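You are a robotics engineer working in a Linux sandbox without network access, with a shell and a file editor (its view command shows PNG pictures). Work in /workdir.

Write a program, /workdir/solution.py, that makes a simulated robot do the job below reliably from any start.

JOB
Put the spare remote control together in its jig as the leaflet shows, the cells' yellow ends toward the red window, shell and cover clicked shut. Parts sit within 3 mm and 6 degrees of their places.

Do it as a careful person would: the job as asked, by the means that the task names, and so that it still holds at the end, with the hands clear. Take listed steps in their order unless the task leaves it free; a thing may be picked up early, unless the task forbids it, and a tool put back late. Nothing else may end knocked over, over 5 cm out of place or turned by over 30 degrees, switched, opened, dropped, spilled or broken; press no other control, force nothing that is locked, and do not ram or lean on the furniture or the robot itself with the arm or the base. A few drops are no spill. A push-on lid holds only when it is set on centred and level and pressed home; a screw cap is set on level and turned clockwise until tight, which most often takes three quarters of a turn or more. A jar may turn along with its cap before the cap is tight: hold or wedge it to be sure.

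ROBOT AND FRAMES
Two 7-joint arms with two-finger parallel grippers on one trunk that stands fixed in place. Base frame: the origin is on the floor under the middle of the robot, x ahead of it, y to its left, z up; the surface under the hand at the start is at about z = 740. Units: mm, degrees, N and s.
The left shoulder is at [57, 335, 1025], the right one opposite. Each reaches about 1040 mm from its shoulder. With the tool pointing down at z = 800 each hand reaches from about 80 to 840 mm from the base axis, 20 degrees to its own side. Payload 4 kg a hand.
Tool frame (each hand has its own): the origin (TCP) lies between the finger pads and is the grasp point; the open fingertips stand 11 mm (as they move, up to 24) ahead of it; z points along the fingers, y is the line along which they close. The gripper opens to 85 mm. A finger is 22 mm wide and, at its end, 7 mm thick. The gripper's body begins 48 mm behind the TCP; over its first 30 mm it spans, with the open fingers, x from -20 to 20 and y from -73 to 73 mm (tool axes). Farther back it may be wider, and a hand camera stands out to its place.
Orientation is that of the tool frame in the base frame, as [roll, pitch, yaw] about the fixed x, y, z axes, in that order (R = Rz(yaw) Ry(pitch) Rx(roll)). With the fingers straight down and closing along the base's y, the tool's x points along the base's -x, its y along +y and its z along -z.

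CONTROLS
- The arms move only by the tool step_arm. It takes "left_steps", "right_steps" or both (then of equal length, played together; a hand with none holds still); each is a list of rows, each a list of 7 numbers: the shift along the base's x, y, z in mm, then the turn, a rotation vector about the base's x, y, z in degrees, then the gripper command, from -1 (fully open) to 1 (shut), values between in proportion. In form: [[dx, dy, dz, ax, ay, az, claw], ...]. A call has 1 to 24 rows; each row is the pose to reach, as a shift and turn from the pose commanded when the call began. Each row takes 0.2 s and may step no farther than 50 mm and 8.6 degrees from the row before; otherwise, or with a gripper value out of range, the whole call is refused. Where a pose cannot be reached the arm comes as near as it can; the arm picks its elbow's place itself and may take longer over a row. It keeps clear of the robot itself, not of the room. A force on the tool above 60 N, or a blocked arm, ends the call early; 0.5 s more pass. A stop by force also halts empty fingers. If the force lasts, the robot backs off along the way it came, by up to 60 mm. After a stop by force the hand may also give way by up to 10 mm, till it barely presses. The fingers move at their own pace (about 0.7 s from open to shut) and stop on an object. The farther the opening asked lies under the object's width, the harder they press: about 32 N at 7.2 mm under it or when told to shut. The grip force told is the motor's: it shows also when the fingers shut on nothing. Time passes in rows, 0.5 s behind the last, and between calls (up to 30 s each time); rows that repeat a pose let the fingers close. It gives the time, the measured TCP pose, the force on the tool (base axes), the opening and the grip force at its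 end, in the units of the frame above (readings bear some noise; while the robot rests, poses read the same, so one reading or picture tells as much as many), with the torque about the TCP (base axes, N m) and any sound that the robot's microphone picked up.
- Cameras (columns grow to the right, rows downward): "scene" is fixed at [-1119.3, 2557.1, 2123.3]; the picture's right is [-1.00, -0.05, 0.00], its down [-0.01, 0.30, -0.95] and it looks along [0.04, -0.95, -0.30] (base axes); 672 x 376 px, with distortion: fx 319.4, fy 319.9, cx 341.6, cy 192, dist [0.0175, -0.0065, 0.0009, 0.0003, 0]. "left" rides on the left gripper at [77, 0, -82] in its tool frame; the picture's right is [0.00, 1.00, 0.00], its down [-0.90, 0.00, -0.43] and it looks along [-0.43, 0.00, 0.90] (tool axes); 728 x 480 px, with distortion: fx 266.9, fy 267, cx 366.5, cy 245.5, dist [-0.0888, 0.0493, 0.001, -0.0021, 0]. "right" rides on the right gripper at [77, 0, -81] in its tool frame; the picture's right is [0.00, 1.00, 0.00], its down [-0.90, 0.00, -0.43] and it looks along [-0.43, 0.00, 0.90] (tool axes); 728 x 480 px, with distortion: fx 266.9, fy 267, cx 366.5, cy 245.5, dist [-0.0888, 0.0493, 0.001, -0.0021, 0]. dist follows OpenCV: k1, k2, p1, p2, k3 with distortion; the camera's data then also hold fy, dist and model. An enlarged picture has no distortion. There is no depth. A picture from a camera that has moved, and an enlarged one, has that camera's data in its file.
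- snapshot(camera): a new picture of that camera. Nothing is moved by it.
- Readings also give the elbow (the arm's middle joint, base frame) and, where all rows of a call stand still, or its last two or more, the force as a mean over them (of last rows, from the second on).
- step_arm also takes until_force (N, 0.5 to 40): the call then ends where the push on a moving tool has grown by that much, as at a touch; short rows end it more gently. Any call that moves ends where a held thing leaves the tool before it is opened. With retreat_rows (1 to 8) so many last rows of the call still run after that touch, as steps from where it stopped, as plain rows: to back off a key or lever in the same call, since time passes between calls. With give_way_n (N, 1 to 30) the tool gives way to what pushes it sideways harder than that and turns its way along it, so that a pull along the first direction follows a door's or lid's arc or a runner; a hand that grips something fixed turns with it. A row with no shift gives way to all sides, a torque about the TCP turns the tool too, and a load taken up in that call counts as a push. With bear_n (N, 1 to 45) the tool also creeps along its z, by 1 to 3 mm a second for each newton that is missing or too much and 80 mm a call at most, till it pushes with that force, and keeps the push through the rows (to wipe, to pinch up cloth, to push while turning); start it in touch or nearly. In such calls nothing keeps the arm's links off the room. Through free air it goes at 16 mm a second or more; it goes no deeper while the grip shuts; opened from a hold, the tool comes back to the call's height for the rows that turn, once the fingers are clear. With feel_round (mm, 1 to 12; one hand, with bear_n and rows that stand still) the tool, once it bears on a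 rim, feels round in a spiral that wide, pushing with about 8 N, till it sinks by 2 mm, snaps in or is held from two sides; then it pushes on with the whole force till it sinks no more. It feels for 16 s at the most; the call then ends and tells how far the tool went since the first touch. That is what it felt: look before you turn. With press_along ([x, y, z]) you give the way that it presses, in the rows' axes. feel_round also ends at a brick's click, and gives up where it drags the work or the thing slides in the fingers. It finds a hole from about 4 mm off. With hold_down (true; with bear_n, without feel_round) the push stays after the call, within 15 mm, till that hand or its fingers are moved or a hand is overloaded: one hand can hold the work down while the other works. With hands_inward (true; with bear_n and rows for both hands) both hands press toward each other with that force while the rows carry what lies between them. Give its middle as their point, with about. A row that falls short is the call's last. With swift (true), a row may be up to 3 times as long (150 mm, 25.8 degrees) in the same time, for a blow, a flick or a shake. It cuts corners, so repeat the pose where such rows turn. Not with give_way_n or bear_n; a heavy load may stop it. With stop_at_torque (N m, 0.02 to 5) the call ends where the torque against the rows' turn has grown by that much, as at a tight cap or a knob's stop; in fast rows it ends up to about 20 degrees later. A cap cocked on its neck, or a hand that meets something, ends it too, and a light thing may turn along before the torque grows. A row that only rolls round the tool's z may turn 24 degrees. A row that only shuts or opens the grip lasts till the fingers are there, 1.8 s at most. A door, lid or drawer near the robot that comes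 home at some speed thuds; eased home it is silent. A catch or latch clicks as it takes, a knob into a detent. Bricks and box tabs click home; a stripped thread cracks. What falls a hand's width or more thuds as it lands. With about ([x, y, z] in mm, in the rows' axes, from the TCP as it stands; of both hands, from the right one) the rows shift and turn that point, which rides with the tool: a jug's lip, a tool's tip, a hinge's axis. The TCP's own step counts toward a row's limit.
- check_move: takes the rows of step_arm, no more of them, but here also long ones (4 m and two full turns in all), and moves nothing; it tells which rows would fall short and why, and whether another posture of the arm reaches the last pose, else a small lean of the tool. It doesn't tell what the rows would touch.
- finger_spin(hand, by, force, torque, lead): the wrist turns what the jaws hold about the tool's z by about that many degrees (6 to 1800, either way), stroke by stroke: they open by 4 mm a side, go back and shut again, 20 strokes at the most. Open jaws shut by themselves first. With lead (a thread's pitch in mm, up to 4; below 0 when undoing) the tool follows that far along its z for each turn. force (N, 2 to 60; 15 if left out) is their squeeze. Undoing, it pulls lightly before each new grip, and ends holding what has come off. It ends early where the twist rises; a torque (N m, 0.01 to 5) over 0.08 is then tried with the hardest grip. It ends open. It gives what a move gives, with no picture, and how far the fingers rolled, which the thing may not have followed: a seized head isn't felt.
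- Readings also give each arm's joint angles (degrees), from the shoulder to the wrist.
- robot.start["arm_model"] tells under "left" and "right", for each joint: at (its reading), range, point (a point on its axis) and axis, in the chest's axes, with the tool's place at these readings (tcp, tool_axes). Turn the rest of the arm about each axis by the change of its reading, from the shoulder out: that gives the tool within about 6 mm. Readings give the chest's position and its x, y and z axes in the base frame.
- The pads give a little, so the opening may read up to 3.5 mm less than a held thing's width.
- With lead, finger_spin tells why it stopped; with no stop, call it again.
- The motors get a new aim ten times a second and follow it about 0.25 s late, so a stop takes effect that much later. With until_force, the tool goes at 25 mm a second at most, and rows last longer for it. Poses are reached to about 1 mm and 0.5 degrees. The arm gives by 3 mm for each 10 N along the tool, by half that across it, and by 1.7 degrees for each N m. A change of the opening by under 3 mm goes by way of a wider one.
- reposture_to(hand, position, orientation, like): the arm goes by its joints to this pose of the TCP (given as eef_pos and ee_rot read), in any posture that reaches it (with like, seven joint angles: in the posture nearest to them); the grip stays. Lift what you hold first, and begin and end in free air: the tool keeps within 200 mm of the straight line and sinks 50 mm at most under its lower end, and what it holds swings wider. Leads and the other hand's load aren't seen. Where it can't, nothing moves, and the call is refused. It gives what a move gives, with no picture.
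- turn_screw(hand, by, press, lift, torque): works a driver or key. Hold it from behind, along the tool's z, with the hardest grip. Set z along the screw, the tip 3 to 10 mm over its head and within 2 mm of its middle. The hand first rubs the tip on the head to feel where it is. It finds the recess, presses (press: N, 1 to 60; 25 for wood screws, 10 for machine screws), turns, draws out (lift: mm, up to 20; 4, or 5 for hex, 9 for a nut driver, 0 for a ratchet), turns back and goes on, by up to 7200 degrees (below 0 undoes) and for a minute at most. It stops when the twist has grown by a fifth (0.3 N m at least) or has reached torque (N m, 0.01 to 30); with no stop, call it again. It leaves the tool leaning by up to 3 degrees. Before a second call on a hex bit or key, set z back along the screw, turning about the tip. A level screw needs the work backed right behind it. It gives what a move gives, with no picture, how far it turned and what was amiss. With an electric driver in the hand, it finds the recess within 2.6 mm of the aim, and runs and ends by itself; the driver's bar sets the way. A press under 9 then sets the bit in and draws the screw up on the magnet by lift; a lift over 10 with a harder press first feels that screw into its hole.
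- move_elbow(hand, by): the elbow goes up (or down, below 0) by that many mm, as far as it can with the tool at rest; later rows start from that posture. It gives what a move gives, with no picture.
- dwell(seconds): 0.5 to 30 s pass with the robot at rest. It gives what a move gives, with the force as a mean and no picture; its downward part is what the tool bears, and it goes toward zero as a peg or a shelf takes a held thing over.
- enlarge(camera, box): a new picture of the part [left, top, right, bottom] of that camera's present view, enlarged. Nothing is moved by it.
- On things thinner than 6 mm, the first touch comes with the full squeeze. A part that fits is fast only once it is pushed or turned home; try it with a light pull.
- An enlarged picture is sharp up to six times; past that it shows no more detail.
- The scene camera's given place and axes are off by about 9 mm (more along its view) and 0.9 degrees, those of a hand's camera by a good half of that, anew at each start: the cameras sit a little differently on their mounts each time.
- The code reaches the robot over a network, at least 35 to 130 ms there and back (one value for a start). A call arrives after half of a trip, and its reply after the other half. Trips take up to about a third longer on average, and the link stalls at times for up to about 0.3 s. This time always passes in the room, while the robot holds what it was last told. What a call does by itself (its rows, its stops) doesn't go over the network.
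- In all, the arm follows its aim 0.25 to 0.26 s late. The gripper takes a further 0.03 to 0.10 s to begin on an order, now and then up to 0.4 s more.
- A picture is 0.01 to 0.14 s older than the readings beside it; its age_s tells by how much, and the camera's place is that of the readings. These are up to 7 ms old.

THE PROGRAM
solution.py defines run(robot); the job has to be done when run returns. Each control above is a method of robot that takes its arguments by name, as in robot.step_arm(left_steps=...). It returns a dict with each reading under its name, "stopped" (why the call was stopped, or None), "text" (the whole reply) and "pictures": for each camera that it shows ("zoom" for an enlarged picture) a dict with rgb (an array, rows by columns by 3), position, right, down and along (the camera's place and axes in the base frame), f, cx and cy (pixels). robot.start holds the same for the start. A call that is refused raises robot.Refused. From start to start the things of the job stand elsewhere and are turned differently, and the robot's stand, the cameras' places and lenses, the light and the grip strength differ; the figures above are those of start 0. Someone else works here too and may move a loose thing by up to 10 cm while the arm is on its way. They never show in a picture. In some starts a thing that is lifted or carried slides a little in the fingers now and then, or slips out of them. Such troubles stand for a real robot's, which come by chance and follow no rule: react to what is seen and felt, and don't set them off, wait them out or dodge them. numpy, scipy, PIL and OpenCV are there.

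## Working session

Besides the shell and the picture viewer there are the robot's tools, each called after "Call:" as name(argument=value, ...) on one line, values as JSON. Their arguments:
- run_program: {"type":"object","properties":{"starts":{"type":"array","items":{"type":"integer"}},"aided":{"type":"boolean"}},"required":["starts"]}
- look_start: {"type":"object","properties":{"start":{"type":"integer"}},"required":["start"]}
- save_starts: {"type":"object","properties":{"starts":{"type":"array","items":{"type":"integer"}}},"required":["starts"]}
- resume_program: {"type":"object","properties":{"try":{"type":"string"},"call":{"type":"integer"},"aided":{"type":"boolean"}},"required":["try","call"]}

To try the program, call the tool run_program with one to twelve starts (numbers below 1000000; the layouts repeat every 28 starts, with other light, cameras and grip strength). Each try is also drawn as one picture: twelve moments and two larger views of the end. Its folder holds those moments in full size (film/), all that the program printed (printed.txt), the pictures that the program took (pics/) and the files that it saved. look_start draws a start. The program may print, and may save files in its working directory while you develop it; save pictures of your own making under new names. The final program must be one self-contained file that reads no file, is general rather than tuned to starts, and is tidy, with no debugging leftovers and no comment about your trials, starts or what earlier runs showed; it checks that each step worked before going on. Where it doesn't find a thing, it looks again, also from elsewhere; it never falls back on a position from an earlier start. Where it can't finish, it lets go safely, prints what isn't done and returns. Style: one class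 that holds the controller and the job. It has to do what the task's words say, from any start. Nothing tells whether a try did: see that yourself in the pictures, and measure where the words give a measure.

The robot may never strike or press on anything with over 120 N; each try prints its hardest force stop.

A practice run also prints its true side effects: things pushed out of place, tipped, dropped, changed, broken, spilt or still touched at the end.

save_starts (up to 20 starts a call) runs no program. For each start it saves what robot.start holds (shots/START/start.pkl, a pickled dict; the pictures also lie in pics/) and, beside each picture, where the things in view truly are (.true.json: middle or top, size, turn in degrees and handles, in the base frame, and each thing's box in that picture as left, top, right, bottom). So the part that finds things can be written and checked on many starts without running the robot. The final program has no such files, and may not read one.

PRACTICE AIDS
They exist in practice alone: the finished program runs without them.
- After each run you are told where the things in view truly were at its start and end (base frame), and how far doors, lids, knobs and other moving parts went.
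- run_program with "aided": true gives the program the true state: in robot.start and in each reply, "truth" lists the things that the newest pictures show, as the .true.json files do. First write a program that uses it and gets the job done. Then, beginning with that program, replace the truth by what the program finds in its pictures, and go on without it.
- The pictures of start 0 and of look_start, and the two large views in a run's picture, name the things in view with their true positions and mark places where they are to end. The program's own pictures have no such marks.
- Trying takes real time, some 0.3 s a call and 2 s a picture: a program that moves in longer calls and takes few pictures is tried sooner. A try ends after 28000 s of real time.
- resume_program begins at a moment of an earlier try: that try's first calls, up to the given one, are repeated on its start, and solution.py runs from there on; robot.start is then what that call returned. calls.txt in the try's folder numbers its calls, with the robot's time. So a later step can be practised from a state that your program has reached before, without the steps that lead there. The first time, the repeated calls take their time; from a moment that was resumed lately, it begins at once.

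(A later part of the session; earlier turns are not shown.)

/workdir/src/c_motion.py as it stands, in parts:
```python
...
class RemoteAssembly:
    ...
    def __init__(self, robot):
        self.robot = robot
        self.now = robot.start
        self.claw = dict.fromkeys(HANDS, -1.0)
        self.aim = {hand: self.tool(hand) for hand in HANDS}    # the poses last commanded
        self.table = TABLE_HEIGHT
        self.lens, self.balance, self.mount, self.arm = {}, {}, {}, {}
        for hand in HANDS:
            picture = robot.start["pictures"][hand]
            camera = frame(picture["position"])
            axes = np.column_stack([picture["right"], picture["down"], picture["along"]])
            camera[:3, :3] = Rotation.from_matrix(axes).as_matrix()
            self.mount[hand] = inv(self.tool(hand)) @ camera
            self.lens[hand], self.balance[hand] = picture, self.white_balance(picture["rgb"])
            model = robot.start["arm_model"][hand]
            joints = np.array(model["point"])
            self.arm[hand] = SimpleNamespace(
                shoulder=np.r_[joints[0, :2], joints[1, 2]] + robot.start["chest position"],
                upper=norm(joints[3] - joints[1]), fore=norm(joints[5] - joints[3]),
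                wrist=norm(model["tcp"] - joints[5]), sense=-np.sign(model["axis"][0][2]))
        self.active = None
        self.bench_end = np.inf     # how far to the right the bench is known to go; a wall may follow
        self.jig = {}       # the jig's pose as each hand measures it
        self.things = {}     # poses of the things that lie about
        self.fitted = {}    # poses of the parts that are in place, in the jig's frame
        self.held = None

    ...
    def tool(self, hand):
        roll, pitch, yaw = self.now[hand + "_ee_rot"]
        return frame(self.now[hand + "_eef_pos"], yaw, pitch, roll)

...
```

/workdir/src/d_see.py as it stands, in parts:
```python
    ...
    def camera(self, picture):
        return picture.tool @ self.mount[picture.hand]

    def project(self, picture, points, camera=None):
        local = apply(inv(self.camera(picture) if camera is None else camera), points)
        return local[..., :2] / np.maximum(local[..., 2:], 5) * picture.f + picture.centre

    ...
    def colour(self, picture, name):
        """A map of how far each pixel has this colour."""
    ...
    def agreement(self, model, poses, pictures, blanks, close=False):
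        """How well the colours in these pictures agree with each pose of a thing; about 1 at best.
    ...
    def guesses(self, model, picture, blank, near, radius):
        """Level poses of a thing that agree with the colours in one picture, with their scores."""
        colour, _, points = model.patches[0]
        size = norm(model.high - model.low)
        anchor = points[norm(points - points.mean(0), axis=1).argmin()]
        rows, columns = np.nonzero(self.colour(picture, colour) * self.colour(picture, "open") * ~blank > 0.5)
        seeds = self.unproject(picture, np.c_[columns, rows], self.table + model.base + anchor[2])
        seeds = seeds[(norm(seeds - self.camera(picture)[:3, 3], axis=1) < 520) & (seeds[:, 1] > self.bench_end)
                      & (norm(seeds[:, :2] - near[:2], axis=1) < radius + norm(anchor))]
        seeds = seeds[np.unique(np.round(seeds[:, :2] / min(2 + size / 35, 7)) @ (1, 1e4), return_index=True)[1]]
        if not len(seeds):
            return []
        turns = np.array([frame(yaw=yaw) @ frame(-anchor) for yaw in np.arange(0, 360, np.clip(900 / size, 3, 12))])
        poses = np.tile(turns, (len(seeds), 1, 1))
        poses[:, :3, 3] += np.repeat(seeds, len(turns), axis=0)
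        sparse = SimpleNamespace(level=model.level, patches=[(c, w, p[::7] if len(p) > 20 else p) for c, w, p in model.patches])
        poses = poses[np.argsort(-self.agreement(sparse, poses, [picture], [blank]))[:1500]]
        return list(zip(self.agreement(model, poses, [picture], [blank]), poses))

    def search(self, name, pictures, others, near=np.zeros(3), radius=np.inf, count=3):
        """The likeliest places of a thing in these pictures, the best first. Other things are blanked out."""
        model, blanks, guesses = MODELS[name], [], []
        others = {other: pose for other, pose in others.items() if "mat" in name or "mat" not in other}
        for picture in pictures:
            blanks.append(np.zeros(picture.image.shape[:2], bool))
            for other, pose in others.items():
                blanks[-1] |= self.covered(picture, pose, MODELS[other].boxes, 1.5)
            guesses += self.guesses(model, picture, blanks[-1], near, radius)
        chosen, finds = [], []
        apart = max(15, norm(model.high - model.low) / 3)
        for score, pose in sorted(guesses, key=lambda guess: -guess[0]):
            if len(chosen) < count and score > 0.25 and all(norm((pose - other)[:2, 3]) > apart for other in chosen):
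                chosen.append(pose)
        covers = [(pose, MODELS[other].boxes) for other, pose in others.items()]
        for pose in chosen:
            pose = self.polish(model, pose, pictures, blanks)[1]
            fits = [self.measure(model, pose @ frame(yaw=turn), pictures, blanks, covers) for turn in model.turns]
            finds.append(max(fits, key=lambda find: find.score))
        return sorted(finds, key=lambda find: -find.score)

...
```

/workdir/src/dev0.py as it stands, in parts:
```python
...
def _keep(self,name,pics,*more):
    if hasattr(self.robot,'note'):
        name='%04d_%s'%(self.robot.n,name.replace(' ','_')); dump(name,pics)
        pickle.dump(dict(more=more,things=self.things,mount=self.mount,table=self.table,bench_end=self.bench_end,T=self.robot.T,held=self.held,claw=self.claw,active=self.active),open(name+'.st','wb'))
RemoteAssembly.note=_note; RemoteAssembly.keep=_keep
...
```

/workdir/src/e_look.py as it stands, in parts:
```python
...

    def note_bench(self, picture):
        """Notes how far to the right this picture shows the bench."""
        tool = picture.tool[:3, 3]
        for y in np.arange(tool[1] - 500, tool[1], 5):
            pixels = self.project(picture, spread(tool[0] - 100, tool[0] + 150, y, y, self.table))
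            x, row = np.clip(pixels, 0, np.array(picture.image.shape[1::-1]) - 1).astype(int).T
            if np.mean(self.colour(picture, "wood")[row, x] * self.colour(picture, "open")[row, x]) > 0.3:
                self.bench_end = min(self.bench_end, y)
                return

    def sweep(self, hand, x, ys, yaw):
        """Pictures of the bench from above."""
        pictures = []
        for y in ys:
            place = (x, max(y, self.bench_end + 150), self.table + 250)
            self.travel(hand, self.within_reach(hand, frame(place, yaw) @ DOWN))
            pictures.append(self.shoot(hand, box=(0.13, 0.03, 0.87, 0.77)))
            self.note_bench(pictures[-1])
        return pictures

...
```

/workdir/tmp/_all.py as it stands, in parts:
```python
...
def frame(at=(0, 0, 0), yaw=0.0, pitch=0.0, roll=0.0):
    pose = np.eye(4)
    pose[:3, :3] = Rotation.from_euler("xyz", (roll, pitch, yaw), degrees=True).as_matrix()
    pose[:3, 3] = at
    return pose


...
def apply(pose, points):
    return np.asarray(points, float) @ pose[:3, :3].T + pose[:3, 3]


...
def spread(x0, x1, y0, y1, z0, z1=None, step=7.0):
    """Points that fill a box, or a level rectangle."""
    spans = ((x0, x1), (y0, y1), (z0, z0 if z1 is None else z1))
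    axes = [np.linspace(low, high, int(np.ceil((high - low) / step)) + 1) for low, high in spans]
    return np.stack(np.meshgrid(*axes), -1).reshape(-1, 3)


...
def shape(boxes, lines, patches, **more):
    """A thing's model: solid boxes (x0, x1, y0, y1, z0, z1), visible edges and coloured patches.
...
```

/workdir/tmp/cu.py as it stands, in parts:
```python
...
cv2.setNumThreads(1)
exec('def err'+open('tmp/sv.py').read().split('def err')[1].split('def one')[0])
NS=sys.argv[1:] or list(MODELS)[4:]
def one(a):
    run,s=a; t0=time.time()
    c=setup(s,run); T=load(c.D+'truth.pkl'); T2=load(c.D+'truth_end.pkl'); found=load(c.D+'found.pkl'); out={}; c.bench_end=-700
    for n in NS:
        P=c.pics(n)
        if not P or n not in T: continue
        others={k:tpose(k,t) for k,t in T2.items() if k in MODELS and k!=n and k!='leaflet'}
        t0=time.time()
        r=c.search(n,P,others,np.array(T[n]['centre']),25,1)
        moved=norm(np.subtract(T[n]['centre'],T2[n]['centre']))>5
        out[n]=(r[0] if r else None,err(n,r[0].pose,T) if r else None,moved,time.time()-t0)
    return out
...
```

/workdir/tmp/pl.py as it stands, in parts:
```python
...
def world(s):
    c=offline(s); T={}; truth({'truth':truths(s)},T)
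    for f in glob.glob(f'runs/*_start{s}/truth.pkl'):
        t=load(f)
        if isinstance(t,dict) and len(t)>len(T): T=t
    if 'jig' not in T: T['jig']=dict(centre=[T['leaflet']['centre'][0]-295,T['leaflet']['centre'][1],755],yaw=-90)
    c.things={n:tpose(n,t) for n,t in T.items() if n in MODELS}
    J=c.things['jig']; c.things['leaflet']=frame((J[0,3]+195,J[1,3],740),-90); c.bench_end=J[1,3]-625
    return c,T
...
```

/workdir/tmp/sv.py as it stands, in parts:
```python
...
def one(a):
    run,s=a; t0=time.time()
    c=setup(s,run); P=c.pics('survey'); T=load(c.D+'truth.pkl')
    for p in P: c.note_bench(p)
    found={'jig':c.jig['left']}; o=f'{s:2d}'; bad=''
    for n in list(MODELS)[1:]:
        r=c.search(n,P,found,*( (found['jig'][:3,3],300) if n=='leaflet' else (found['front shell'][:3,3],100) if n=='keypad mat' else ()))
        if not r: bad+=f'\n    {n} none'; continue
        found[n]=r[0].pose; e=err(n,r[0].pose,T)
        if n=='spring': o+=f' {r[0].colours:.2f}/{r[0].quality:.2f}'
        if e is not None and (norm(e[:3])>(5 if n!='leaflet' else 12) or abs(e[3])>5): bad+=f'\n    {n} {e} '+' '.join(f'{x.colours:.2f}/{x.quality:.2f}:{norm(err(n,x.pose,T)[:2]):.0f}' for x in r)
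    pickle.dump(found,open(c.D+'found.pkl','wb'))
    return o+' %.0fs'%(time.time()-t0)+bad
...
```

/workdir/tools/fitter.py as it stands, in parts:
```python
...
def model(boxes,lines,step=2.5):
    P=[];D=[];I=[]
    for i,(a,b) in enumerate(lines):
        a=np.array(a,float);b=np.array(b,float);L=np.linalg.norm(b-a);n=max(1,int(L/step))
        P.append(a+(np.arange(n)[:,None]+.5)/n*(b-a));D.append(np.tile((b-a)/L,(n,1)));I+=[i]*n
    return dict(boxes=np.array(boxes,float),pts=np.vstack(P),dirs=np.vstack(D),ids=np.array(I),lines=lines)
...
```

```bash
cd /workdir && python3 - <<'E'
s=open('src/d_see.py').read()
s=s.replace('''        seeds = seeds[(norm(seeds - self.camera(picture)[:3, 3], axis=1) < 520) & (seeds[:, 1] > self.bench_end)
                      & (norm(seeds[:, :2] - near[:2], axis=1) < radius + norm(anchor))]
''','''        seeds = seeds[(norm(seeds - self.camera(picture)[:3, 3], axis=1) < 520)
                      & (seeds[:, 1] > self.bench[0]) & (seeds[:, 1] < self.bench[1] - 25)
                      & (norm(seeds[:, :2] - near[:2], axis=1) < radius + norm(anchor))]
''')
s=s.replace('''        poses = poses[np.argsort(-self.agreement(sparse, poses, [picture], [blank]))[:1500]]
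        return list(zip(self.agreement(model, poses, [picture], [blank]), poses))
''','''        poses = poses[np.argsort(-self.agreement(sparse, poses, [picture], [blank]))[:1500]]
        scores = self.agreement(model, poses, [picture], [blank])
        return [(scores[best], poses[best]) for best in np.argsort(-scores)[:400] if scores[best] > 0.2]
''')
s=s.replace('''        chosen, finds = [], []
        apart = max(15, norm(model.high - model.low) / 3)
        for score, pose in sorted(guesses, key=lambda guess: -guess[0]):
            if len(chosen) < count and score > 0.25 and all(norm((pose - other)[:2, 3]) > apart for other in chosen):
                chosen.append(pose)
''','''        if not guesses:
            return []
        scores, poses = map(np.array, zip(*guesses))
        chosen, finds = [], []
        apart = np.clip(norm(model.high - model.low) / 6, 15, 30)
        for pose in poses[np.argsort(-scores - self.agreement(model, poses, pictures, blanks))]:
            if len(chosen) < count and all(norm((pose - other)[:2, 3]) > apart for other in chosen):
                chosen.append(pose)
''')
open('src/d_see.py','w').write(s)
s=open('src/e_look.py').read()
a=s.index("    def note_bench"); b=s.index("    def sweep")
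s=s[:a]+'''    def note_bench(self, picture):
        """Notes how far to the right and to the left this picture shows the bench."""
        x, middle, _ = picture.tool[:3, 3]
        for y in np.arange(middle - 500, middle + 500, 5):
            pixels = self.project(picture, spread(x - 100, x + 150, y, y, self.table))
            column, row = np.clip(pixels, 0, np.array(picture.image.shape[1::-1]) - 1).astype(int).T
            if np.mean(self.colour(picture, "wood")[row, column] * self.colour(picture, "open")[row, column]) > 0.3:
                self.bench = min(self.bench[0], y), max(self.bench[1], y)

'''+s[b:]
open('src/e_look.py','w').write(s)
s=open('src/c_motion.py').read()
s=s.replace("self.bench_end = np.inf     # how far to the right the bench is known to go; a wall may follow","self.bench = np.inf, -np.inf    # the span of y that the bench is known to cover; a wall may follow")
s=s.replace("        self.jig = {}       # the jig's pose as each hand measures it\n","").replace("        self.fitted = {}    # poses of the parts that are in place, in the jig's frame\n","")
s=s.replace("# poses of the things that lie about","# where each thing was last measured")
open('src/c_motion.py','w').write(s)
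s=open('tmp/sv.py').read()
s=s.replace("        found[n]=r[0].pose; e=","        if n=='keypad mat': r[0].pose=min((r[0].pose@frame(yaw=t) for t in (0,180)),key=lambda p:apply(inv(p),found['front shell'][:3,3])[1])\n        found[n]=r[0].pose; e=").replace("o=f'{s:2d}'","o=f'{s:2d} {np.array(c.bench)-found[\"jig\"][1,3]}'").replace("(5 if n!=","(8 if n!=")
open('tmp/sv.py','w').write(s)
E
sed -i 's/self\.bench_end/self.bench[0]/g' src/[a-h]_*.py; sed -i 's/c\.bench_end=-700/c.bench=(-700,900)/' tmp/cu.py; sed -i 's/c\.bench_end=J\[1,3\]-625/c.bench=(J[1,3]-625,J[1,3]+625)/' tmp/pl.py; sed -i 's/bench_end=self.bench_end/bench=self.bench/' src/dev0.py
export OMP_NUM_THREADS=1; time python3 tmp/sv.py
```

```text
 0 [-634.55  629.85] 0.67/0.85 29s
 3 [-631.09  630.11] 0.57/0.77 30s
    board [ -0.76   0.91   0.64 179.78  -0.17] 1.00/0.90:1 0.99/0.90:1 0.99/0.89:1
 5 [-629.14  645.06] 0.45/0.65 29s
    spring [ -1.66   0.87   6.7  179.84   4.35] 0.45/0.65:2 0.18/0.83:146 0.19/0.77:532
 9 [-630.02  645.48] 0.18/0.80 28s
    board [   0.97    1.66    0.73 -179.57    1.21] 0.77/0.67:2 0.78/0.65:2 0.77/0.66:2
    spring [-73.19 336.11 -17.55 174.5    1.3 ] 0.18/0.80:344 0.14/0.76:344 0.30/0.55:370
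20 [-625.23  653.87] 0.70/0.93 31s
21 [-629.34  629.86] 0.58/0.78 31s
22 [-631.64  640.66] 0.62/0.80 31s
26 [-629.3  579. ] 0.62/0.73 30s
27 [-625.35  654.65] 0.75/0.89 28s
 1 [-631.37  628.93] 0.37/0.47 29s
    spring [ -4.83 -62.43  -6.26 -71.73   1.75] 0.37/0.47:63 0.36/0.48:7 0.31/0.37:238
 4 [-631.9  585.7] 0.71/0.95 29s
10 [-630.05  630.55] 0.68/0.74 29s
    spring [-504.07  439.97    3.09  -69.09   19.2 ] 0.68/0.74:669 0.42/0.57:580 0.58/0.27:593
12 [-633.75  625.35] 0.71/0.84 30s
16 [-634.78  629.52] 0.69/0.84 29s
19 [-633.86  630.24] 0.67/0.70 28s
23 [-631.11  586.89] 0.75/0.81 28s
    board [  -0.39    0.44    0.74 -179.97   -0.52] 0.92/0.92:1 0.91/0.93:1 0.92/0.90:1
real	3m54.466s
user	7m41.505s
sys	0m3.601s
```

```bash
cd /workdir; ls; wc -l src/* tools/*; cat tools/mk.sh; cat src/a_head.py src/b_data.py
```

```text
__pycache__
pics
runs
shots
solution.py
src
start0
tmp
tools
  145 src/a_head.py
  138 src/b_data.py
  193 src/c_motion.py
  244 src/d_see.py
   46 src/dev0.py
   41 src/dev1.py
   18 src/dev2.py
   36 src/dev3.py
   27 src/dev4.py
  131 src/e_look.py
   79 src/f_plan.py
  100 src/g_handle.py
  112 tools/base.py
   72 tools/cal1.py
   28 tools/cal2.py
   79 tools/dev.py
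   87 tools/fitter.py
   29 tools/geo.py
   24 tools/k1.py
    9 tools/layouts.py
    2 tools/mk.sh
    8 tools/mont.py
   10 tools/pm.py
   16 tools/state.py
 1674 total
#!/bin/bash
cd /workdir; cat src/[a-h]_*.py "$@" > solution.py; python3 -m py_compile solution.py
"""Puts the spare remote control together in its jig.

Poses are 4 x 4 matrices, lengths are mm and angles are degrees. Each thing has its own frame:
x runs toward the window end, z is up, and the origin lies in the middle of its underside
(for a cell, on its axis). Things are found by colour and then measured by fitting their edges.
"""
from itertools import product
from types import SimpleNamespace

import cv2
import numpy as np
from numpy.linalg import inv, norm
from scipy.optimize import least_squares
from scipy.spatial.transform import Rotation


def frame(at=(0, 0, 0), yaw=0.0, pitch=0.0, roll=0.0):
    pose = np.eye(4)
    pose[:3, :3] = Rotation.from_euler("xyz", (roll, pitch, yaw), degrees=True).as_matrix()
    pose[:3, 3] = at
    return pose


def twist(step):
    """The pose that a shift and a rotation vector (six numbers) lead to."""
    pose = np.eye(4)
    pose[:3, :3] = cv2.Rodrigues(np.radians(np.asarray(step[3:], float)))[0]
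    pose[:3, 3] = step[:3]
    return pose


def untwist(pose):
    return np.r_[pose[:3, 3], Rotation.from_matrix(pose[:3, :3]).as_rotvec(degrees=True)]


def apply(pose, points):
    return np.asarray(points, float) @ pose[:3, :3].T + pose[:3, 3]


def raised(pose, height):
    return frame((0, 0, height)) @ pose


def heading(vector):
    return np.degrees(np.arctan2(vector[1], vector[0]))


def angle_about(axis, first, second):
    return np.degrees(np.arctan2(axis @ np.cross(first, second), first @ second))


def tilt_of(pose):
    return np.degrees(np.arccos(np.clip(pose[2, 2], -1, 1)))


def loop(*corners):
    return list(zip(corners, corners[1:] + corners[:1]))


def flat(x0, x1, y0, y1, z):
    return loop((x0, y0, z), (x1, y0, z), (x1, y1, z), (x0, y1, z))


def cage(x0, x1, y0, y1, z0, z1):
    posts = [((x, y, z0), (x, y, z1)) for x in (x0, x1) for y in (y0, y1)]
    return flat(x0, x1, y0, y1, z0) + flat(x0, x1, y0, y1, z1) + posts


def ring(x, y, z, radius):
    outer = radius / np.cos(np.pi / 10)
    return loop(*[(x + outer * np.cos(a), y + outer * np.sin(a), z) for a in np.arange(10) * np.pi / 5])


def both_sides(lines, axis=1):
    """These lines and their mirror images across one axis."""
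    flip = np.where(np.arange(3) == axis, -1, 1)
    return lines + [(flip * a, flip * b) for a, b in lines]


def both_boxes(boxes, axis=1):
    mirrored = np.array(boxes, float)
    mirrored[:, 2 * axis:2 * axis + 2] = -mirrored[:, 2 * axis:2 * axis + 2][:, ::-1]
    return list(boxes) + mirrored.tolist()


def corners_of(boxes):
    return np.array([[(x, y, z) for x in box[:2] for y in box[2:4] for z in box[4:]] for box in boxes])


def spread(x0, x1, y0, y1, z0, z1=None, step=7.0):
    """Points that fill a box, or a level rectangle."""
    spans = ((x0, x1), (y0, y1), (z0, z0 if z1 is None else z1))
    axes = [np.linspace(low, high, int(np.ceil((high - low) / step)) + 1) for low, high in spans]
    return np.stack(np.meshgrid(*axes), -1).reshape(-1, 3)


def along(lines, step):
    """Points along these lines, and the lines' directions there."""
    points, ways = [], []
    for a, b in np.array(lines, float):
        count = max(1, int(norm(b - a) / step))
        points.append(a + (np.arange(count)[:, None] + 0.5) / count * (b - a))
        ways.append(np.tile((b - a) / norm(b - a), (count, 1)))
    return np.vstack(points), np.vstack(ways)


def outline(colour, x0, x1, y0, y1, z, weight=1.0):
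    """Patches that tell of a rectangle in this colour with other colours round it."""
    step = (x1 - x0 + y1 - y0) / 12
    inner, outer = [np.vstack([along(flat(x0 - by, x1 + by, y0 - by, y1 + by, z), step)[0] for by in margins])
                    for margins in ((-1, -min(5, 0.4 * (x1 - x0))), (1.5, 5))]
    return [(colour, weight, inner), (colour, -weight, outer)]


def crossed(boxes, points, eye, margin=0.0, beyond=False):
    """Whether a box lies between each point and the eye, or also beyond the point."""
    rays = (eye - points)[:, None]
    rays = np.where(abs(rays) < 1e-9, 1e-9, rays)
    first = (boxes[:, 0::2] - margin - points[:, None]) / rays
    second = (boxes[:, 1::2] + margin - points[:, None]) / rays
    enter, leave = np.minimum(first, second).max(2), np.maximum(first, second).min(2)
    return ((enter < leave) & (enter < 1) & ((leave > 0) | beyond)).any(1)


def shape(boxes, lines, patches, **more):
    """A thing's model: solid boxes (x0, x1, y0, y1, z0, z1), visible edges and coloured patches.

    A patch is a colour, a weight and points. The first one is what the search begins with.
    """
    boxes = np.array(boxes, float)
    points, ways = along(lines, 2.5)
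    low, high = boxes[:, 0::2].min(0), boxes[:, 1::2].max(0)
    more = dict(lines=lines, turns=(0, 180), round=False, level=False, base=3.0) | more
    return SimpleNamespace(boxes=boxes, points=points, ways=ways, low=low, high=high, middle=(low + high) / 2,
                           corners=corners_of([np.c_[low, high].ravel()])[0],
                           hull=along(cage(*np.c_[low, high].ravel()), 6)[0],
                           patches=[(c, w, np.array(p, float)) for c, w, p in patches], **more)


def mat(rests, covered_rests=()):
    lines = flat(-120, 120, -125, 125, 5) + [line for rest in rests for line in flat(*rest[:4], rest[5])]
    return shape([(-120, 120, -125, 125, 0, 5), *rests, *covered_rests], lines,
                 outline("blue", -120, 120, -125, 125, 5), turns=(0, 90, 180, 270), level=True, base=0.0)


HANDS = ("left", "right")
UP = np.array([0.0, 0.0, 1.0])
DOWN = frame(pitch=180)     # the tool pointing down, with its camera on the -x side
TABLE_HEIGHT = 740.0        # roughly; it is measured by touch
MOUNT_DOUBT = np.array([5, 5, 12, 0.6, 0.6, 0.6])    # how far a camera may be off its given place

# Each colour's range of log(R / B) and of log(R * B / G^2).
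COLOURS = {
    "wood": (0.4, 1.0, -0.3, 0.3), "grey": (-0.45, 0.15, -0.3, 0.3), "pale": (-0.45, 0.36, -0.3, 0.3),
    "blue": (-9, -0.55, -0.9, 0.5), "green": (-1.0, 0.35, -9, -0.42), "yellow": (0.55, 9, -9, -0.35),
    "red": (-0.4, 9, 0.4, 9), "brass": (0.35, 9, -9, -0.2),
}

POST_LINES = (
    loop((74.2, 29.5, 30), (74.2, 34.5, 30), (99, 34.5, 30), (99, 17, 30), (94, 17, 30), (94, 29.5, 30))
    + loop((74.2, 26.6, 12), (74.2, 34.5, 12), (99, 34.5, 12), (99, 17, 12), (91, 17, 12))[:-1]
    + [((x, y, 12), (x, y, top)) for x, y, top in
       ((74.2, 26.6, 27), (74.2, 34.5, 30), (99, 34.5, 30), (99, 17, 30), (91, 17, 27))])
JIG = shape(
    [(-118, 118, -50, 50, 0, 12)] + both_boxes([(-90, 90, 21.2, 26.4, 12, 16)] + both_boxes(
        [(74.2, 99, 26.6, 34.5, 12, 27), (74.2, 99, 29.5, 34.5, 27, 30),
         (91, 99, 17, 26.6, 12, 27), (94, 99, 17, 29.5, 27, 30)], 0)),
    both_sides(both_sides(POST_LINES, 0) + [((-72, y, 16), (72, y, 16)) for y in (21.2, 26.4)])
    + loop((48, -35.3, 12), (48, -48.2, 12), (69, -41.7, 12)),
    [("yellow", 0.4, [(51, -39, 12), (51, -45, 12), (56, -42, 12), (62, -42, 12)])]
    + outline("grey", -118, 118, -50, 50, 11, 0.6), turns=(0,), level=True, base=0.0)

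KEYPAD_MAT = mat(both_boxes([(45, 55, 65, 95, 5, 13)], 0), [(-40, 70, -17, 17, 5, 13), (-85, 85, -100, -60, 5, 13)])
BATTERY_MAT = mat([(43, 67, 65, 95, 5, 26), (45, 85, -18, 18, 5, 12.5), (-90, -40, 65, 95, 5, 9.5)]
                  + [(-81, -49, y - 1.2, y + 1.2, 5, 7.5) for y in (-7.5, -22.5, -67.5, -82.5)])

KEYS = [(x, y) for x in (-46, -28, -10, 8, 26, 46) for y in (-14, 0, 14) if (x, y) != (46, 0)]
FRONT_SHELL = shape(
    [(-90, 90, -26, 26, 0, 2.3), (-90, -87.8, -26, 26, 0, 7.3), (79.8, 90, -26, 26, 0, 7.3)]
    + both_boxes([(-90, 90, 23.5, 26, 0, 7.3)]),
    cage(-90, 90, -26, 26, 0, 7.3) + flat(-87.8, 79.8, -23.5, 23.5, 2.3) + flat(82, 87.8, -15.8, 15.8, 7.3)
    + [line for x, y in KEYS for line in ring(x + 16, y, 2.3, 4.2)],
    outline("grey", -90, 90, -26, 26, 7) + outline("light", -90, 90, -26, 26, 7, 2), base=13.0)

KEYPAD = shape(
    [(-58, 57, -21.5, 21.5, 6, 7.3)] + [(x - 3, x + 3, y - 3, y + 3, 0, 6) for x, y in KEYS],
    flat(-58, 57, -21.5, 21.5, 7.3) + [line for x, y in KEYS for line in ring(x, y, 7.5, 2.3)],
    outline("grey", -58, 57, -21.5, 21.5, 7.3) + outline("light", -58, 57, -21.5, 21.5, 7.3, 2), base=13.0)

BOARD = shape(
    [(-82.5, 82.5, -22.5, 22.5, 0, 1.6), (-7.6, 7.6, -5.8, 5.8, 1.6, 13.6)],
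    flat(-82.5, 82.5, -22.5, 22.5, 1.6) + cage(-7.6, 7.6, -5.8, 5.8, 1.6, 13.6) + flat(27, 45, -3.8, 3.8, 3),
    outline("green", -82.5, 82.5, -22.5, 22.5, 1.6), base=10.0)

WINDOW = shape([(-2.4, 2.4, -15, 15, 0, 21)], cage(-2.4, 2.4, -15, 15, 0, 21),
               [("red", 1, spread(0, 0, -14, 14, 2, 20))]
               + [("red", -0.5, outline("red", -2.4, 2.4, -15, 15, z)[1][2]) for z in (0, 21)], turns=(0,), base=5.0)

BACK_SHELL = shape(
    [(-32, 90, -26, 26, 0, 19.3), (-90, -32, -26, 26, 0, 2), (-90, -87.8, -23.2, 23.2, 0, 16.5),
     (-81, -35.5, -1.1, 1.1, 0, 8.8)] + both_boxes([(-90, -32, 17.5, 26, 0, 12.3)]),
    flat(-30, 90, -26, 26, 19.3) + flat(-90, 90, -26, 26, 0) + flat(-5.3, 45, -15.2, 15.2, 19.4)
    + both_sides([((-88, 26, 12.3), (-32, 26, 12.3)), ((90, 26, 0), (90, 26, 19.3))])
    + [((-90, -23, 16.5), (-90, 23, 16.5))],
    outline("grey", -90, 90, -26, 26, 14)
    + [("light", 1.5, spread(-2, 42, -13, 13, 19.3)), ("light", -1.5, spread(52, 85, -20, 20, 19.3))])

COILS = [(x, side * 8.8 + radius * np.cos(a), 7 + radius * np.sin(a))
         for side in (-1, 1) for x, radius in ((-0.5, 3.2), (0.7, 2.7), (1.9, 2.2)) for a in (0, 0.8, 1.6, 2.4, 3.2)]
SPRING = shape(
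    [(-2.5, -1.7, -15.5, 15.5, 0, 13.5)] + both_boxes([(-1.7, 0.3, 5.3, 12.3, 3.5, 10.5)]),
    cage(-2.5, -1.7, -15.5, 15.5, 0, 13.5),
    [("odd", 0.4, COILS), ("grey", 0.4, COILS), ("odd", -0.4, outline("odd", -3.5, 4, -16.5, 16.5, 7)[1][2]),
     ("brass", 0.6, np.vstack([spread(-2.1, -2.1, -15, 15, 12, 13.2, 3), spread(-2.1, -2.1, -3, 3, 0.6, 10, 3),
                               spread(-2.1, -2.1, -15, 15, 0.6, 0.6, 3)])),
     ("brass", -0.6, along(cage(-3.3, -0.9, -16.5, 16.5, -1, 14.5), 2)[0])])

CELL = shape(
    [(-24.5, 24.2, -7, 7, -7, 7)],
    both_sides([((-24, 7, 0), (24, 7, 0))])
    + [((x, 7 * np.cos(a), 7 * np.sin(a)), (x, 7 * np.cos(a + 0.4), 7 * np.sin(a + 0.4)))
       for x in (-24.5, 9.8, 24.2) for a in np.arange(0.17, 2.6, 0.4)],
    [("yellow", 0.5, spread(11, 23, -5.5, 5.5, 0, step=4)), ("green", 0.5, spread(-23, 8, -5.5, 5.5, 0, step=4)),
     ("yellow", -0.5, outline("yellow", 8, 25.5, -7, 7, 0)[1][2]),
     ("green", -0.5, outline("green", -24.5, 12, -7, 7, 0)[1][2])], turns=(0,), round=True, base=9.0)

COVER = shape(
    [(-30, 30, -26, 26, 5, 7)] + both_boxes([(-30, 30, 24, 26, 0, 7)]),
    flat(-30, 30, -26, 26, 7) + both_sides([((-30, 26, 0), (30, 26, 0))])
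    + [((x, y, 0), (x, y, 7)) for x in (-30, 30) for y in (-26, 26)],
    outline("grey", -30, 30, -26, 26, 6) + outline("light", -30, 30, -26, 26, 6, -0.5), turns=(0, 90))

LEAFLET_FOOT = np.vstack([spread(-205, 205, y, y, 1.3 * y, step=25) for y in (4, 12)])
LEAFLET_ENDS = np.vstack([spread(x, x, 0, 14, 0) for x in (-228, -216, 216, 228)])
LEAFLET = shape(
    [(-210, 210, y, 193, 0, 1.45 * y + 30) for y in range(0, 180, 12)], flat(-210, 210, 0, 193, 0),
    [("pale", 1, LEAFLET_FOOT), ("pale", -0.7, spread(-205, 205, -12, -5, 0, step=30)), ("pale", -0.3, LEAFLET_ENDS),
     ("light", 1, LEAFLET_FOOT), ("light", -1, LEAFLET_ENDS)],
    turns=(0,), level=True, base=0.0)

# In the order in which they are sought: what is found is blanked out for those that follow.
MODELS = {
    "jig": JIG, "leaflet": LEAFLET, "front shell": FRONT_SHELL, "back shell": BACK_SHELL, "keypad": KEYPAD,
    "board": BOARD, "cover": COVER, "first cell": CELL, "second cell": CELL, "window": WINDOW, "spring": SPRING,
    "keypad mat": KEYPAD_MAT, "battery mat": BATTERY_MAT,
}


def part(host, seat, grips, spare, depth, **more):
    """How a part is fitted: the thing it goes into, its place in that thing's frame, and how it is held.

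    A grip is the direction of the pads, the place of the fingertips on the part, and its width there;
    a spare grip serves only to bring the part nearer. Depth is how far above its place the part can
    first touch anything, and drop how far above it the fingers have to let go.
    """
    grips, spare = [[SimpleNamespace(turn=turn, at=np.array(at, float), width=width, cost=cost)
                     for turn, at, width in kind] for kind, cost in ((grips, 0), (spare, 3))]
    more = dict(turns=(0,), slides=(0,), squeeze=10.0, drop=0.0, presses=(), force=8.0) | more
    return SimpleNamespace(host=host, seat=frame(seat), grips=grips, spare=spare, depth=depth, **more)


def cell(side, drop):
    return part("back shell", (-57.3, side * 8.8, 9), [(0, (0, 0, -2.5), 14)], [(90, (0.4, 0, -4), 49.8)], 17.5,
                slides=(0, -8, 8), drop=drop, presses=[(0, 0, 7)])


# In the order of the leaflet.
PARTS = {
    "front shell": part("jig", (0, 0, 16.4), [(0, (0, 0, 0.8), 52)], [], 14, slides=(0, -20, 20)),
    "keypad": part("front shell", (16, 0, -3.7), [(0, (0, 0, 3), 43)], [], 11, slides=(0, -15, 15), drop=8.3, squeeze=5.0,
                   presses=[(0, 0, 7.3)]),
    "board": part("front shell", (-4, 0, 3.8), [(0, (0, 0, 4), 11.6), (90, (0, 0, 4), 15.2)], [], 4,
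                  presses=[(0, 0, 13.6)]),
    "window": part("front shell", (85, 0, 2.3), [(90, (0, 0, 11), 4.8)], [(0, (0, 0, 10), 30)], 5, turns=(0, 180),
                   presses=[(0, 0, 21)]),
    "back shell": part("front shell", (0, 0, 7.3), [(0, (8, 0, 5), 52)], [(90, (-88.9, 0, 9.8), 2.2)], 16,
                       slides=(0, -20, 20), presses=[(0, 0, 19.3), (60, 0, 19.3)], force=35.0),
    "spring": part("back shell", (-85.2, 0, 2), [(90, (0, 0, 6.5), 4.9)], [(0, (-2.1, 0, 5), 31)], 15, drop=8.3),
    "first cell": cell(1, 6.3),
    "second cell": cell(-1, 9),
    "cover": part("back shell", (-60, 0, 12.3), [(0, (0, 0, 1.5), 52)], [(90, (0, 0, 1.5), 60)], 7, turns=(0, 180),
                  slides=(0, -12, 12), presses=[(0, 0, 7)], force=35.0),
}
```

```bash
cd /workdir; cat src/c_motion.py
```

```text
class Setback(Exception):
    """A step did not go as planned and has to be tried again."""


class RemoteAssembly:
    """Controls the two arms and does the job."""

    def __init__(self, robot):
        self.robot = robot
        self.now = robot.start
        self.claw = dict.fromkeys(HANDS, -1.0)
        self.aim = {hand: self.tool(hand) for hand in HANDS}    # the poses last commanded
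        self.table = TABLE_HEIGHT
        self.lens, self.balance, self.mount, self.arm = {}, {}, {}, {}
        for hand in HANDS:
            picture = robot.start["pictures"][hand]
            camera = frame(picture["position"])
            axes = np.column_stack([picture["right"], picture["down"], picture["along"]])
            camera[:3, :3] = Rotation.from_matrix(axes).as_matrix()
            self.mount[hand] = inv(self.tool(hand)) @ camera
            self.lens[hand], self.balance[hand] = picture, self.white_balance(picture["rgb"])
            model = robot.start["arm_model"][hand]
            joints = np.array(model["point"])
            self.arm[hand] = SimpleNamespace(
                shoulder=np.r_[joints[0, :2], joints[1, 2]] + robot.start["chest position"],
                upper=norm(joints[3] - joints[1]), fore=norm(joints[5] - joints[3]),
                wrist=norm(model["tcp"] - joints[5]), sense=-np.sign(model["axis"][0][2]))
        self.active = None
        self.bench = np.inf, -np.inf    # the span of y that the bench is known to cover; a wall may follow
        self.things = {}     # where each thing was last measured
        self.held = None

    # ------------------------------------------------------------------ moving

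    def tool(self, hand):
        roll, pitch, yaw = self.now[hand + "_ee_rot"]
        return frame(self.now[hand + "_eef_pos"], yaw, pitch, roll)

    def gap(self, hand):
        return self.now[hand + "_finger_gap"]

    @staticmethod
    def tip(gap):
        """How far the fingertips stand ahead of the TCP at this opening."""
        return np.sqrt(57.15 ** 2 - (gap / 2 - 5.4) ** 2) - 32.6

    def posture(self, hand, pose):
        """Joint angles that reach the pose with the elbow up, and the length the arm has to spare."""
        arm, along = self.arm[hand], pose[:3, 2]
        wrist = pose[:3, 3] - arm.wrist * along - arm.shoulder
        spare = arm.upper + arm.fore - norm(wrist)
        span = min(norm(wrist), arm.upper + arm.fore - 0.1)
        bend = np.arccos((span ** 2 - arm.upper ** 2 - arm.fore ** 2) / (2 * arm.upper * arm.fore))
        lift = np.arccos(wrist[2] / norm(wrist)) - np.arcsin(arm.fore * np.sin(bend) / span)
        out = np.r_[wrist[:2], 0] / norm(wrist[:2])
        forearm = np.sin(lift + bend) * out + np.cos(lift + bend) * UP
        hinge = np.cross(forearm, along)
        return np.array([
            -arm.sense * heading(out), np.degrees(lift), 0, np.degrees(bend),
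            arm.sense * angle_about(forearm, np.cross(UP, out), hinge),
            np.degrees(np.arccos(np.clip(forearm @ along, -1, 1))),
            arm.sense * angle_about(along, -hinge, pose[:3, 1])]), spare

    def reaches(self, hand, *poses):
        for pose in poses:
            angles, spare = self.posture(hand, pose)
            if (spare < 9 or angles[3] > 135 or abs(angles[4]) > 70 or not 14 < angles[5] < 108
                    or abs(angles[6]) > 158):
                return False
        return True

    def line(self, hand, start, goal, stride):
        """Poses along a straight line, rolling the way round that the wrist allows."""
        lean = np.cross(start[:3, 2], goal[:3, 2])
        lean *= np.degrees(np.arctan2(norm(lean), start[:3, 2] @ goal[:3, 2])) / (norm(lean) + 1e-12)
        leaned = twist(np.r_[0, 0, 0, lean])[:3, :3] @ start[:3, 0]
        roll = angle_about(goal[:3, 2], leaned, goal[:3, 0])
        wrist_turn = self.posture(hand, goal)[0][6] - self.posture(hand, start)[0][6]
        roll += 360 * round((self.arm[hand].sense * wrist_turn - roll) / 360)
        shift = goal[:3, 3] - start[:3, 3]
        count = int(max(norm(shift) / stride, np.hypot(roll, norm(lean)) / 8.2)) + 1
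        poses = []
        for part in np.arange(1, count + 1) / count:
            pose = twist(np.r_[0, 0, 0, lean * part]) @ start @ frame(yaw=roll * part)
            pose[:3, 3] = start[:3, 3] + shift * part
            poses.append(pose)
        return poses

    def step(self, hand, poses, **options):
        """Plays these poses as rows. Tells whether they were ended by the touch asked for."""
        aim = self.aim[hand]
        rows = [[*(pose - aim)[:3, 3].tolist(), *untwist(pose @ inv(aim))[3:].tolist(), self.claw[hand]]
                for pose in poses]
        self.now = self.robot.step_arm(**{hand + "_steps": rows}, **options)
        stopped = self.now["stopped"]
        self.aim[hand] = self.tool(hand) if stopped else poses[-1]
        if stopped and not (options and "as much as was asked" in stopped):
            raise Setback(stopped)
        return bool(stopped)

    def glide(self, hand, *goals, stride=45.0, **options):
        """Moves through these poses in straight lines. The arm's aim is in whole millimetres."""
        poses = [self.aim[hand]]
        for goal in goals:
            if norm(untwist(inv(poses[-1]) @ goal)) > 2.5 or len(goals) == 1:
                poses += self.line(hand, poses[-1], frame(np.round(goal[:3, 3]) - goal[:3, 3]) @ goal, stride)
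        return any(self.step(hand, poses[first:first + 24], **options) for first in range(1, len(poses), 24))

    def repose(self, hand, pose):
        """Goes to the pose by the joints, ending with the elbow up."""
        pose = frame(np.round(pose[:3, 3]) - pose[:3, 3]) @ pose
        orientation = Rotation.from_matrix(pose[:3, :3]).as_euler("xyz", degrees=True)
        self.now = self.robot.reposture_to(hand=hand, position=pose[:3, 3].tolist(),
                                           orientation=orientation.tolist(),
                                           like=self.posture(hand, pose)[0].tolist())
        self.aim[hand] = self.tool(hand) if self.now["stopped"] else pose
        if self.now["stopped"]:
            raise Setback(self.now["stopped"])

    def set_gap(self, hand, gap, wait=3):
        self.claw[hand] = float(np.clip(1 - gap / 42.5, -1, 1))
        if wait:
            self.step(hand, [self.aim[hand]] * wait)

    def within_reach(self, hand, pose):
        """The pose, drawn in toward the shoulder as far as the arm needs."""
        inward = np.r_[(self.arm[hand].shoulder - pose[:3, 3])[:2], 0]
        while self.posture(hand, pose)[1] < 6:
            pose = frame(2 * inward / norm(inward)) @ pose
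        return pose

    def routes(self, hand, start, goal):
        """Ways to a pose, the plainest first. The wrist rolls on the spot between a way's two legs."""
        def rolled(pose, like):
            turn = self.posture(hand, like)[0][6] - self.posture(hand, pose)[0][6]
            return pose @ frame(yaw=self.arm[hand].sense * turn)

        for height in (0, 95, 140):
            first, last = [self.within_reach(hand, raised(pose, max(0, self.table + height - pose[2, 3])))
                           for pose in (start, goal)]
            if abs(self.posture(hand, start)[0][6] - self.posture(hand, goal)[0][6]) < 35:
                yield [first, last, goal], []
            middle = (first[:3, 3] + last[:3, 3]) / 2
            hub = frame((min(middle[0] - 60, 560), max(middle[1], self.bench[0] + 170), middle[2])) @ DOWN
            for spot in (first, last) + (hub,) * (height > 0):
                yield [first, rolled(spot, first)], [rolled(spot, last), last, goal]

    def room_along(self, hand, poses, body, obstacles):
        """The least clearance on the way through these poses."""
        way = [pose for a, b in zip(poses, poses[1:]) for pose in self.line(hand, a, b, 20)]
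        if min(self.posture(hand, pose)[1] for pose in way) < 1:
            return -np.inf
        return min(self.clearance(apply(pose, body), obstacles) for pose in way)

    def travel(self, hand, goal):
        """Goes to a pose through free air. Long rolls go by the joints, as rows would swing the elbow out."""
        self.use(hand)
        start, obstacles = self.tool(hand), self.obstacles(hand)
        body = self.hand_points(max(self.gap(hand), 42.5 * (1 - self.claw[hand])))
        if self.held:
            body = np.vstack([body, apply(self.held.pose, MODELS[self.held.name].hull)])
        wanted = min(15, *[self.clearance(apply(pose, body), obstacles) - 2 for pose in (start, goal)])
        best, most = None, -np.inf
        for there, on in self.routes(hand, start, goal):
            room = self.room_along(hand, [start] + there + on, body, obstacles)
            if room > most:
                best, most = (there, on), room
            if room >= wanted:
                break
        if most < min(wanted, 2):
            raise Setback("there is no free way for the hand")
        self.glide(hand, *best[0])
        if best[1]:
            self.repose(hand, best[1][0])
            self.glide(hand, *best[1][1:])
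        if abs(self.now[hand + "_joint angles"][2]) > 14:
            self.repose(hand, goal)

    def rest_pose(self, hand):
        x, y, _ = self.arm[hand].shoulder
        return frame((x + 300, max(1.35 * y, self.bench[0] + 130), self.table + 200), -90) @ DOWN

    def use(self, hand):
        """Makes room for this hand by parking the other."""
        if self.active not in (None, hand):
            self.park(self.active)
        self.active = hand

    def park(self, hand):
        """Takes the hand back to its side."""
        rest, turn = self.rest_pose(hand), self.now[hand + "_joint angles"][6]
        self.travel(hand, rest @ frame(yaw=self.arm[hand].sense * (turn - self.posture(hand, rest)[0][6])))
```

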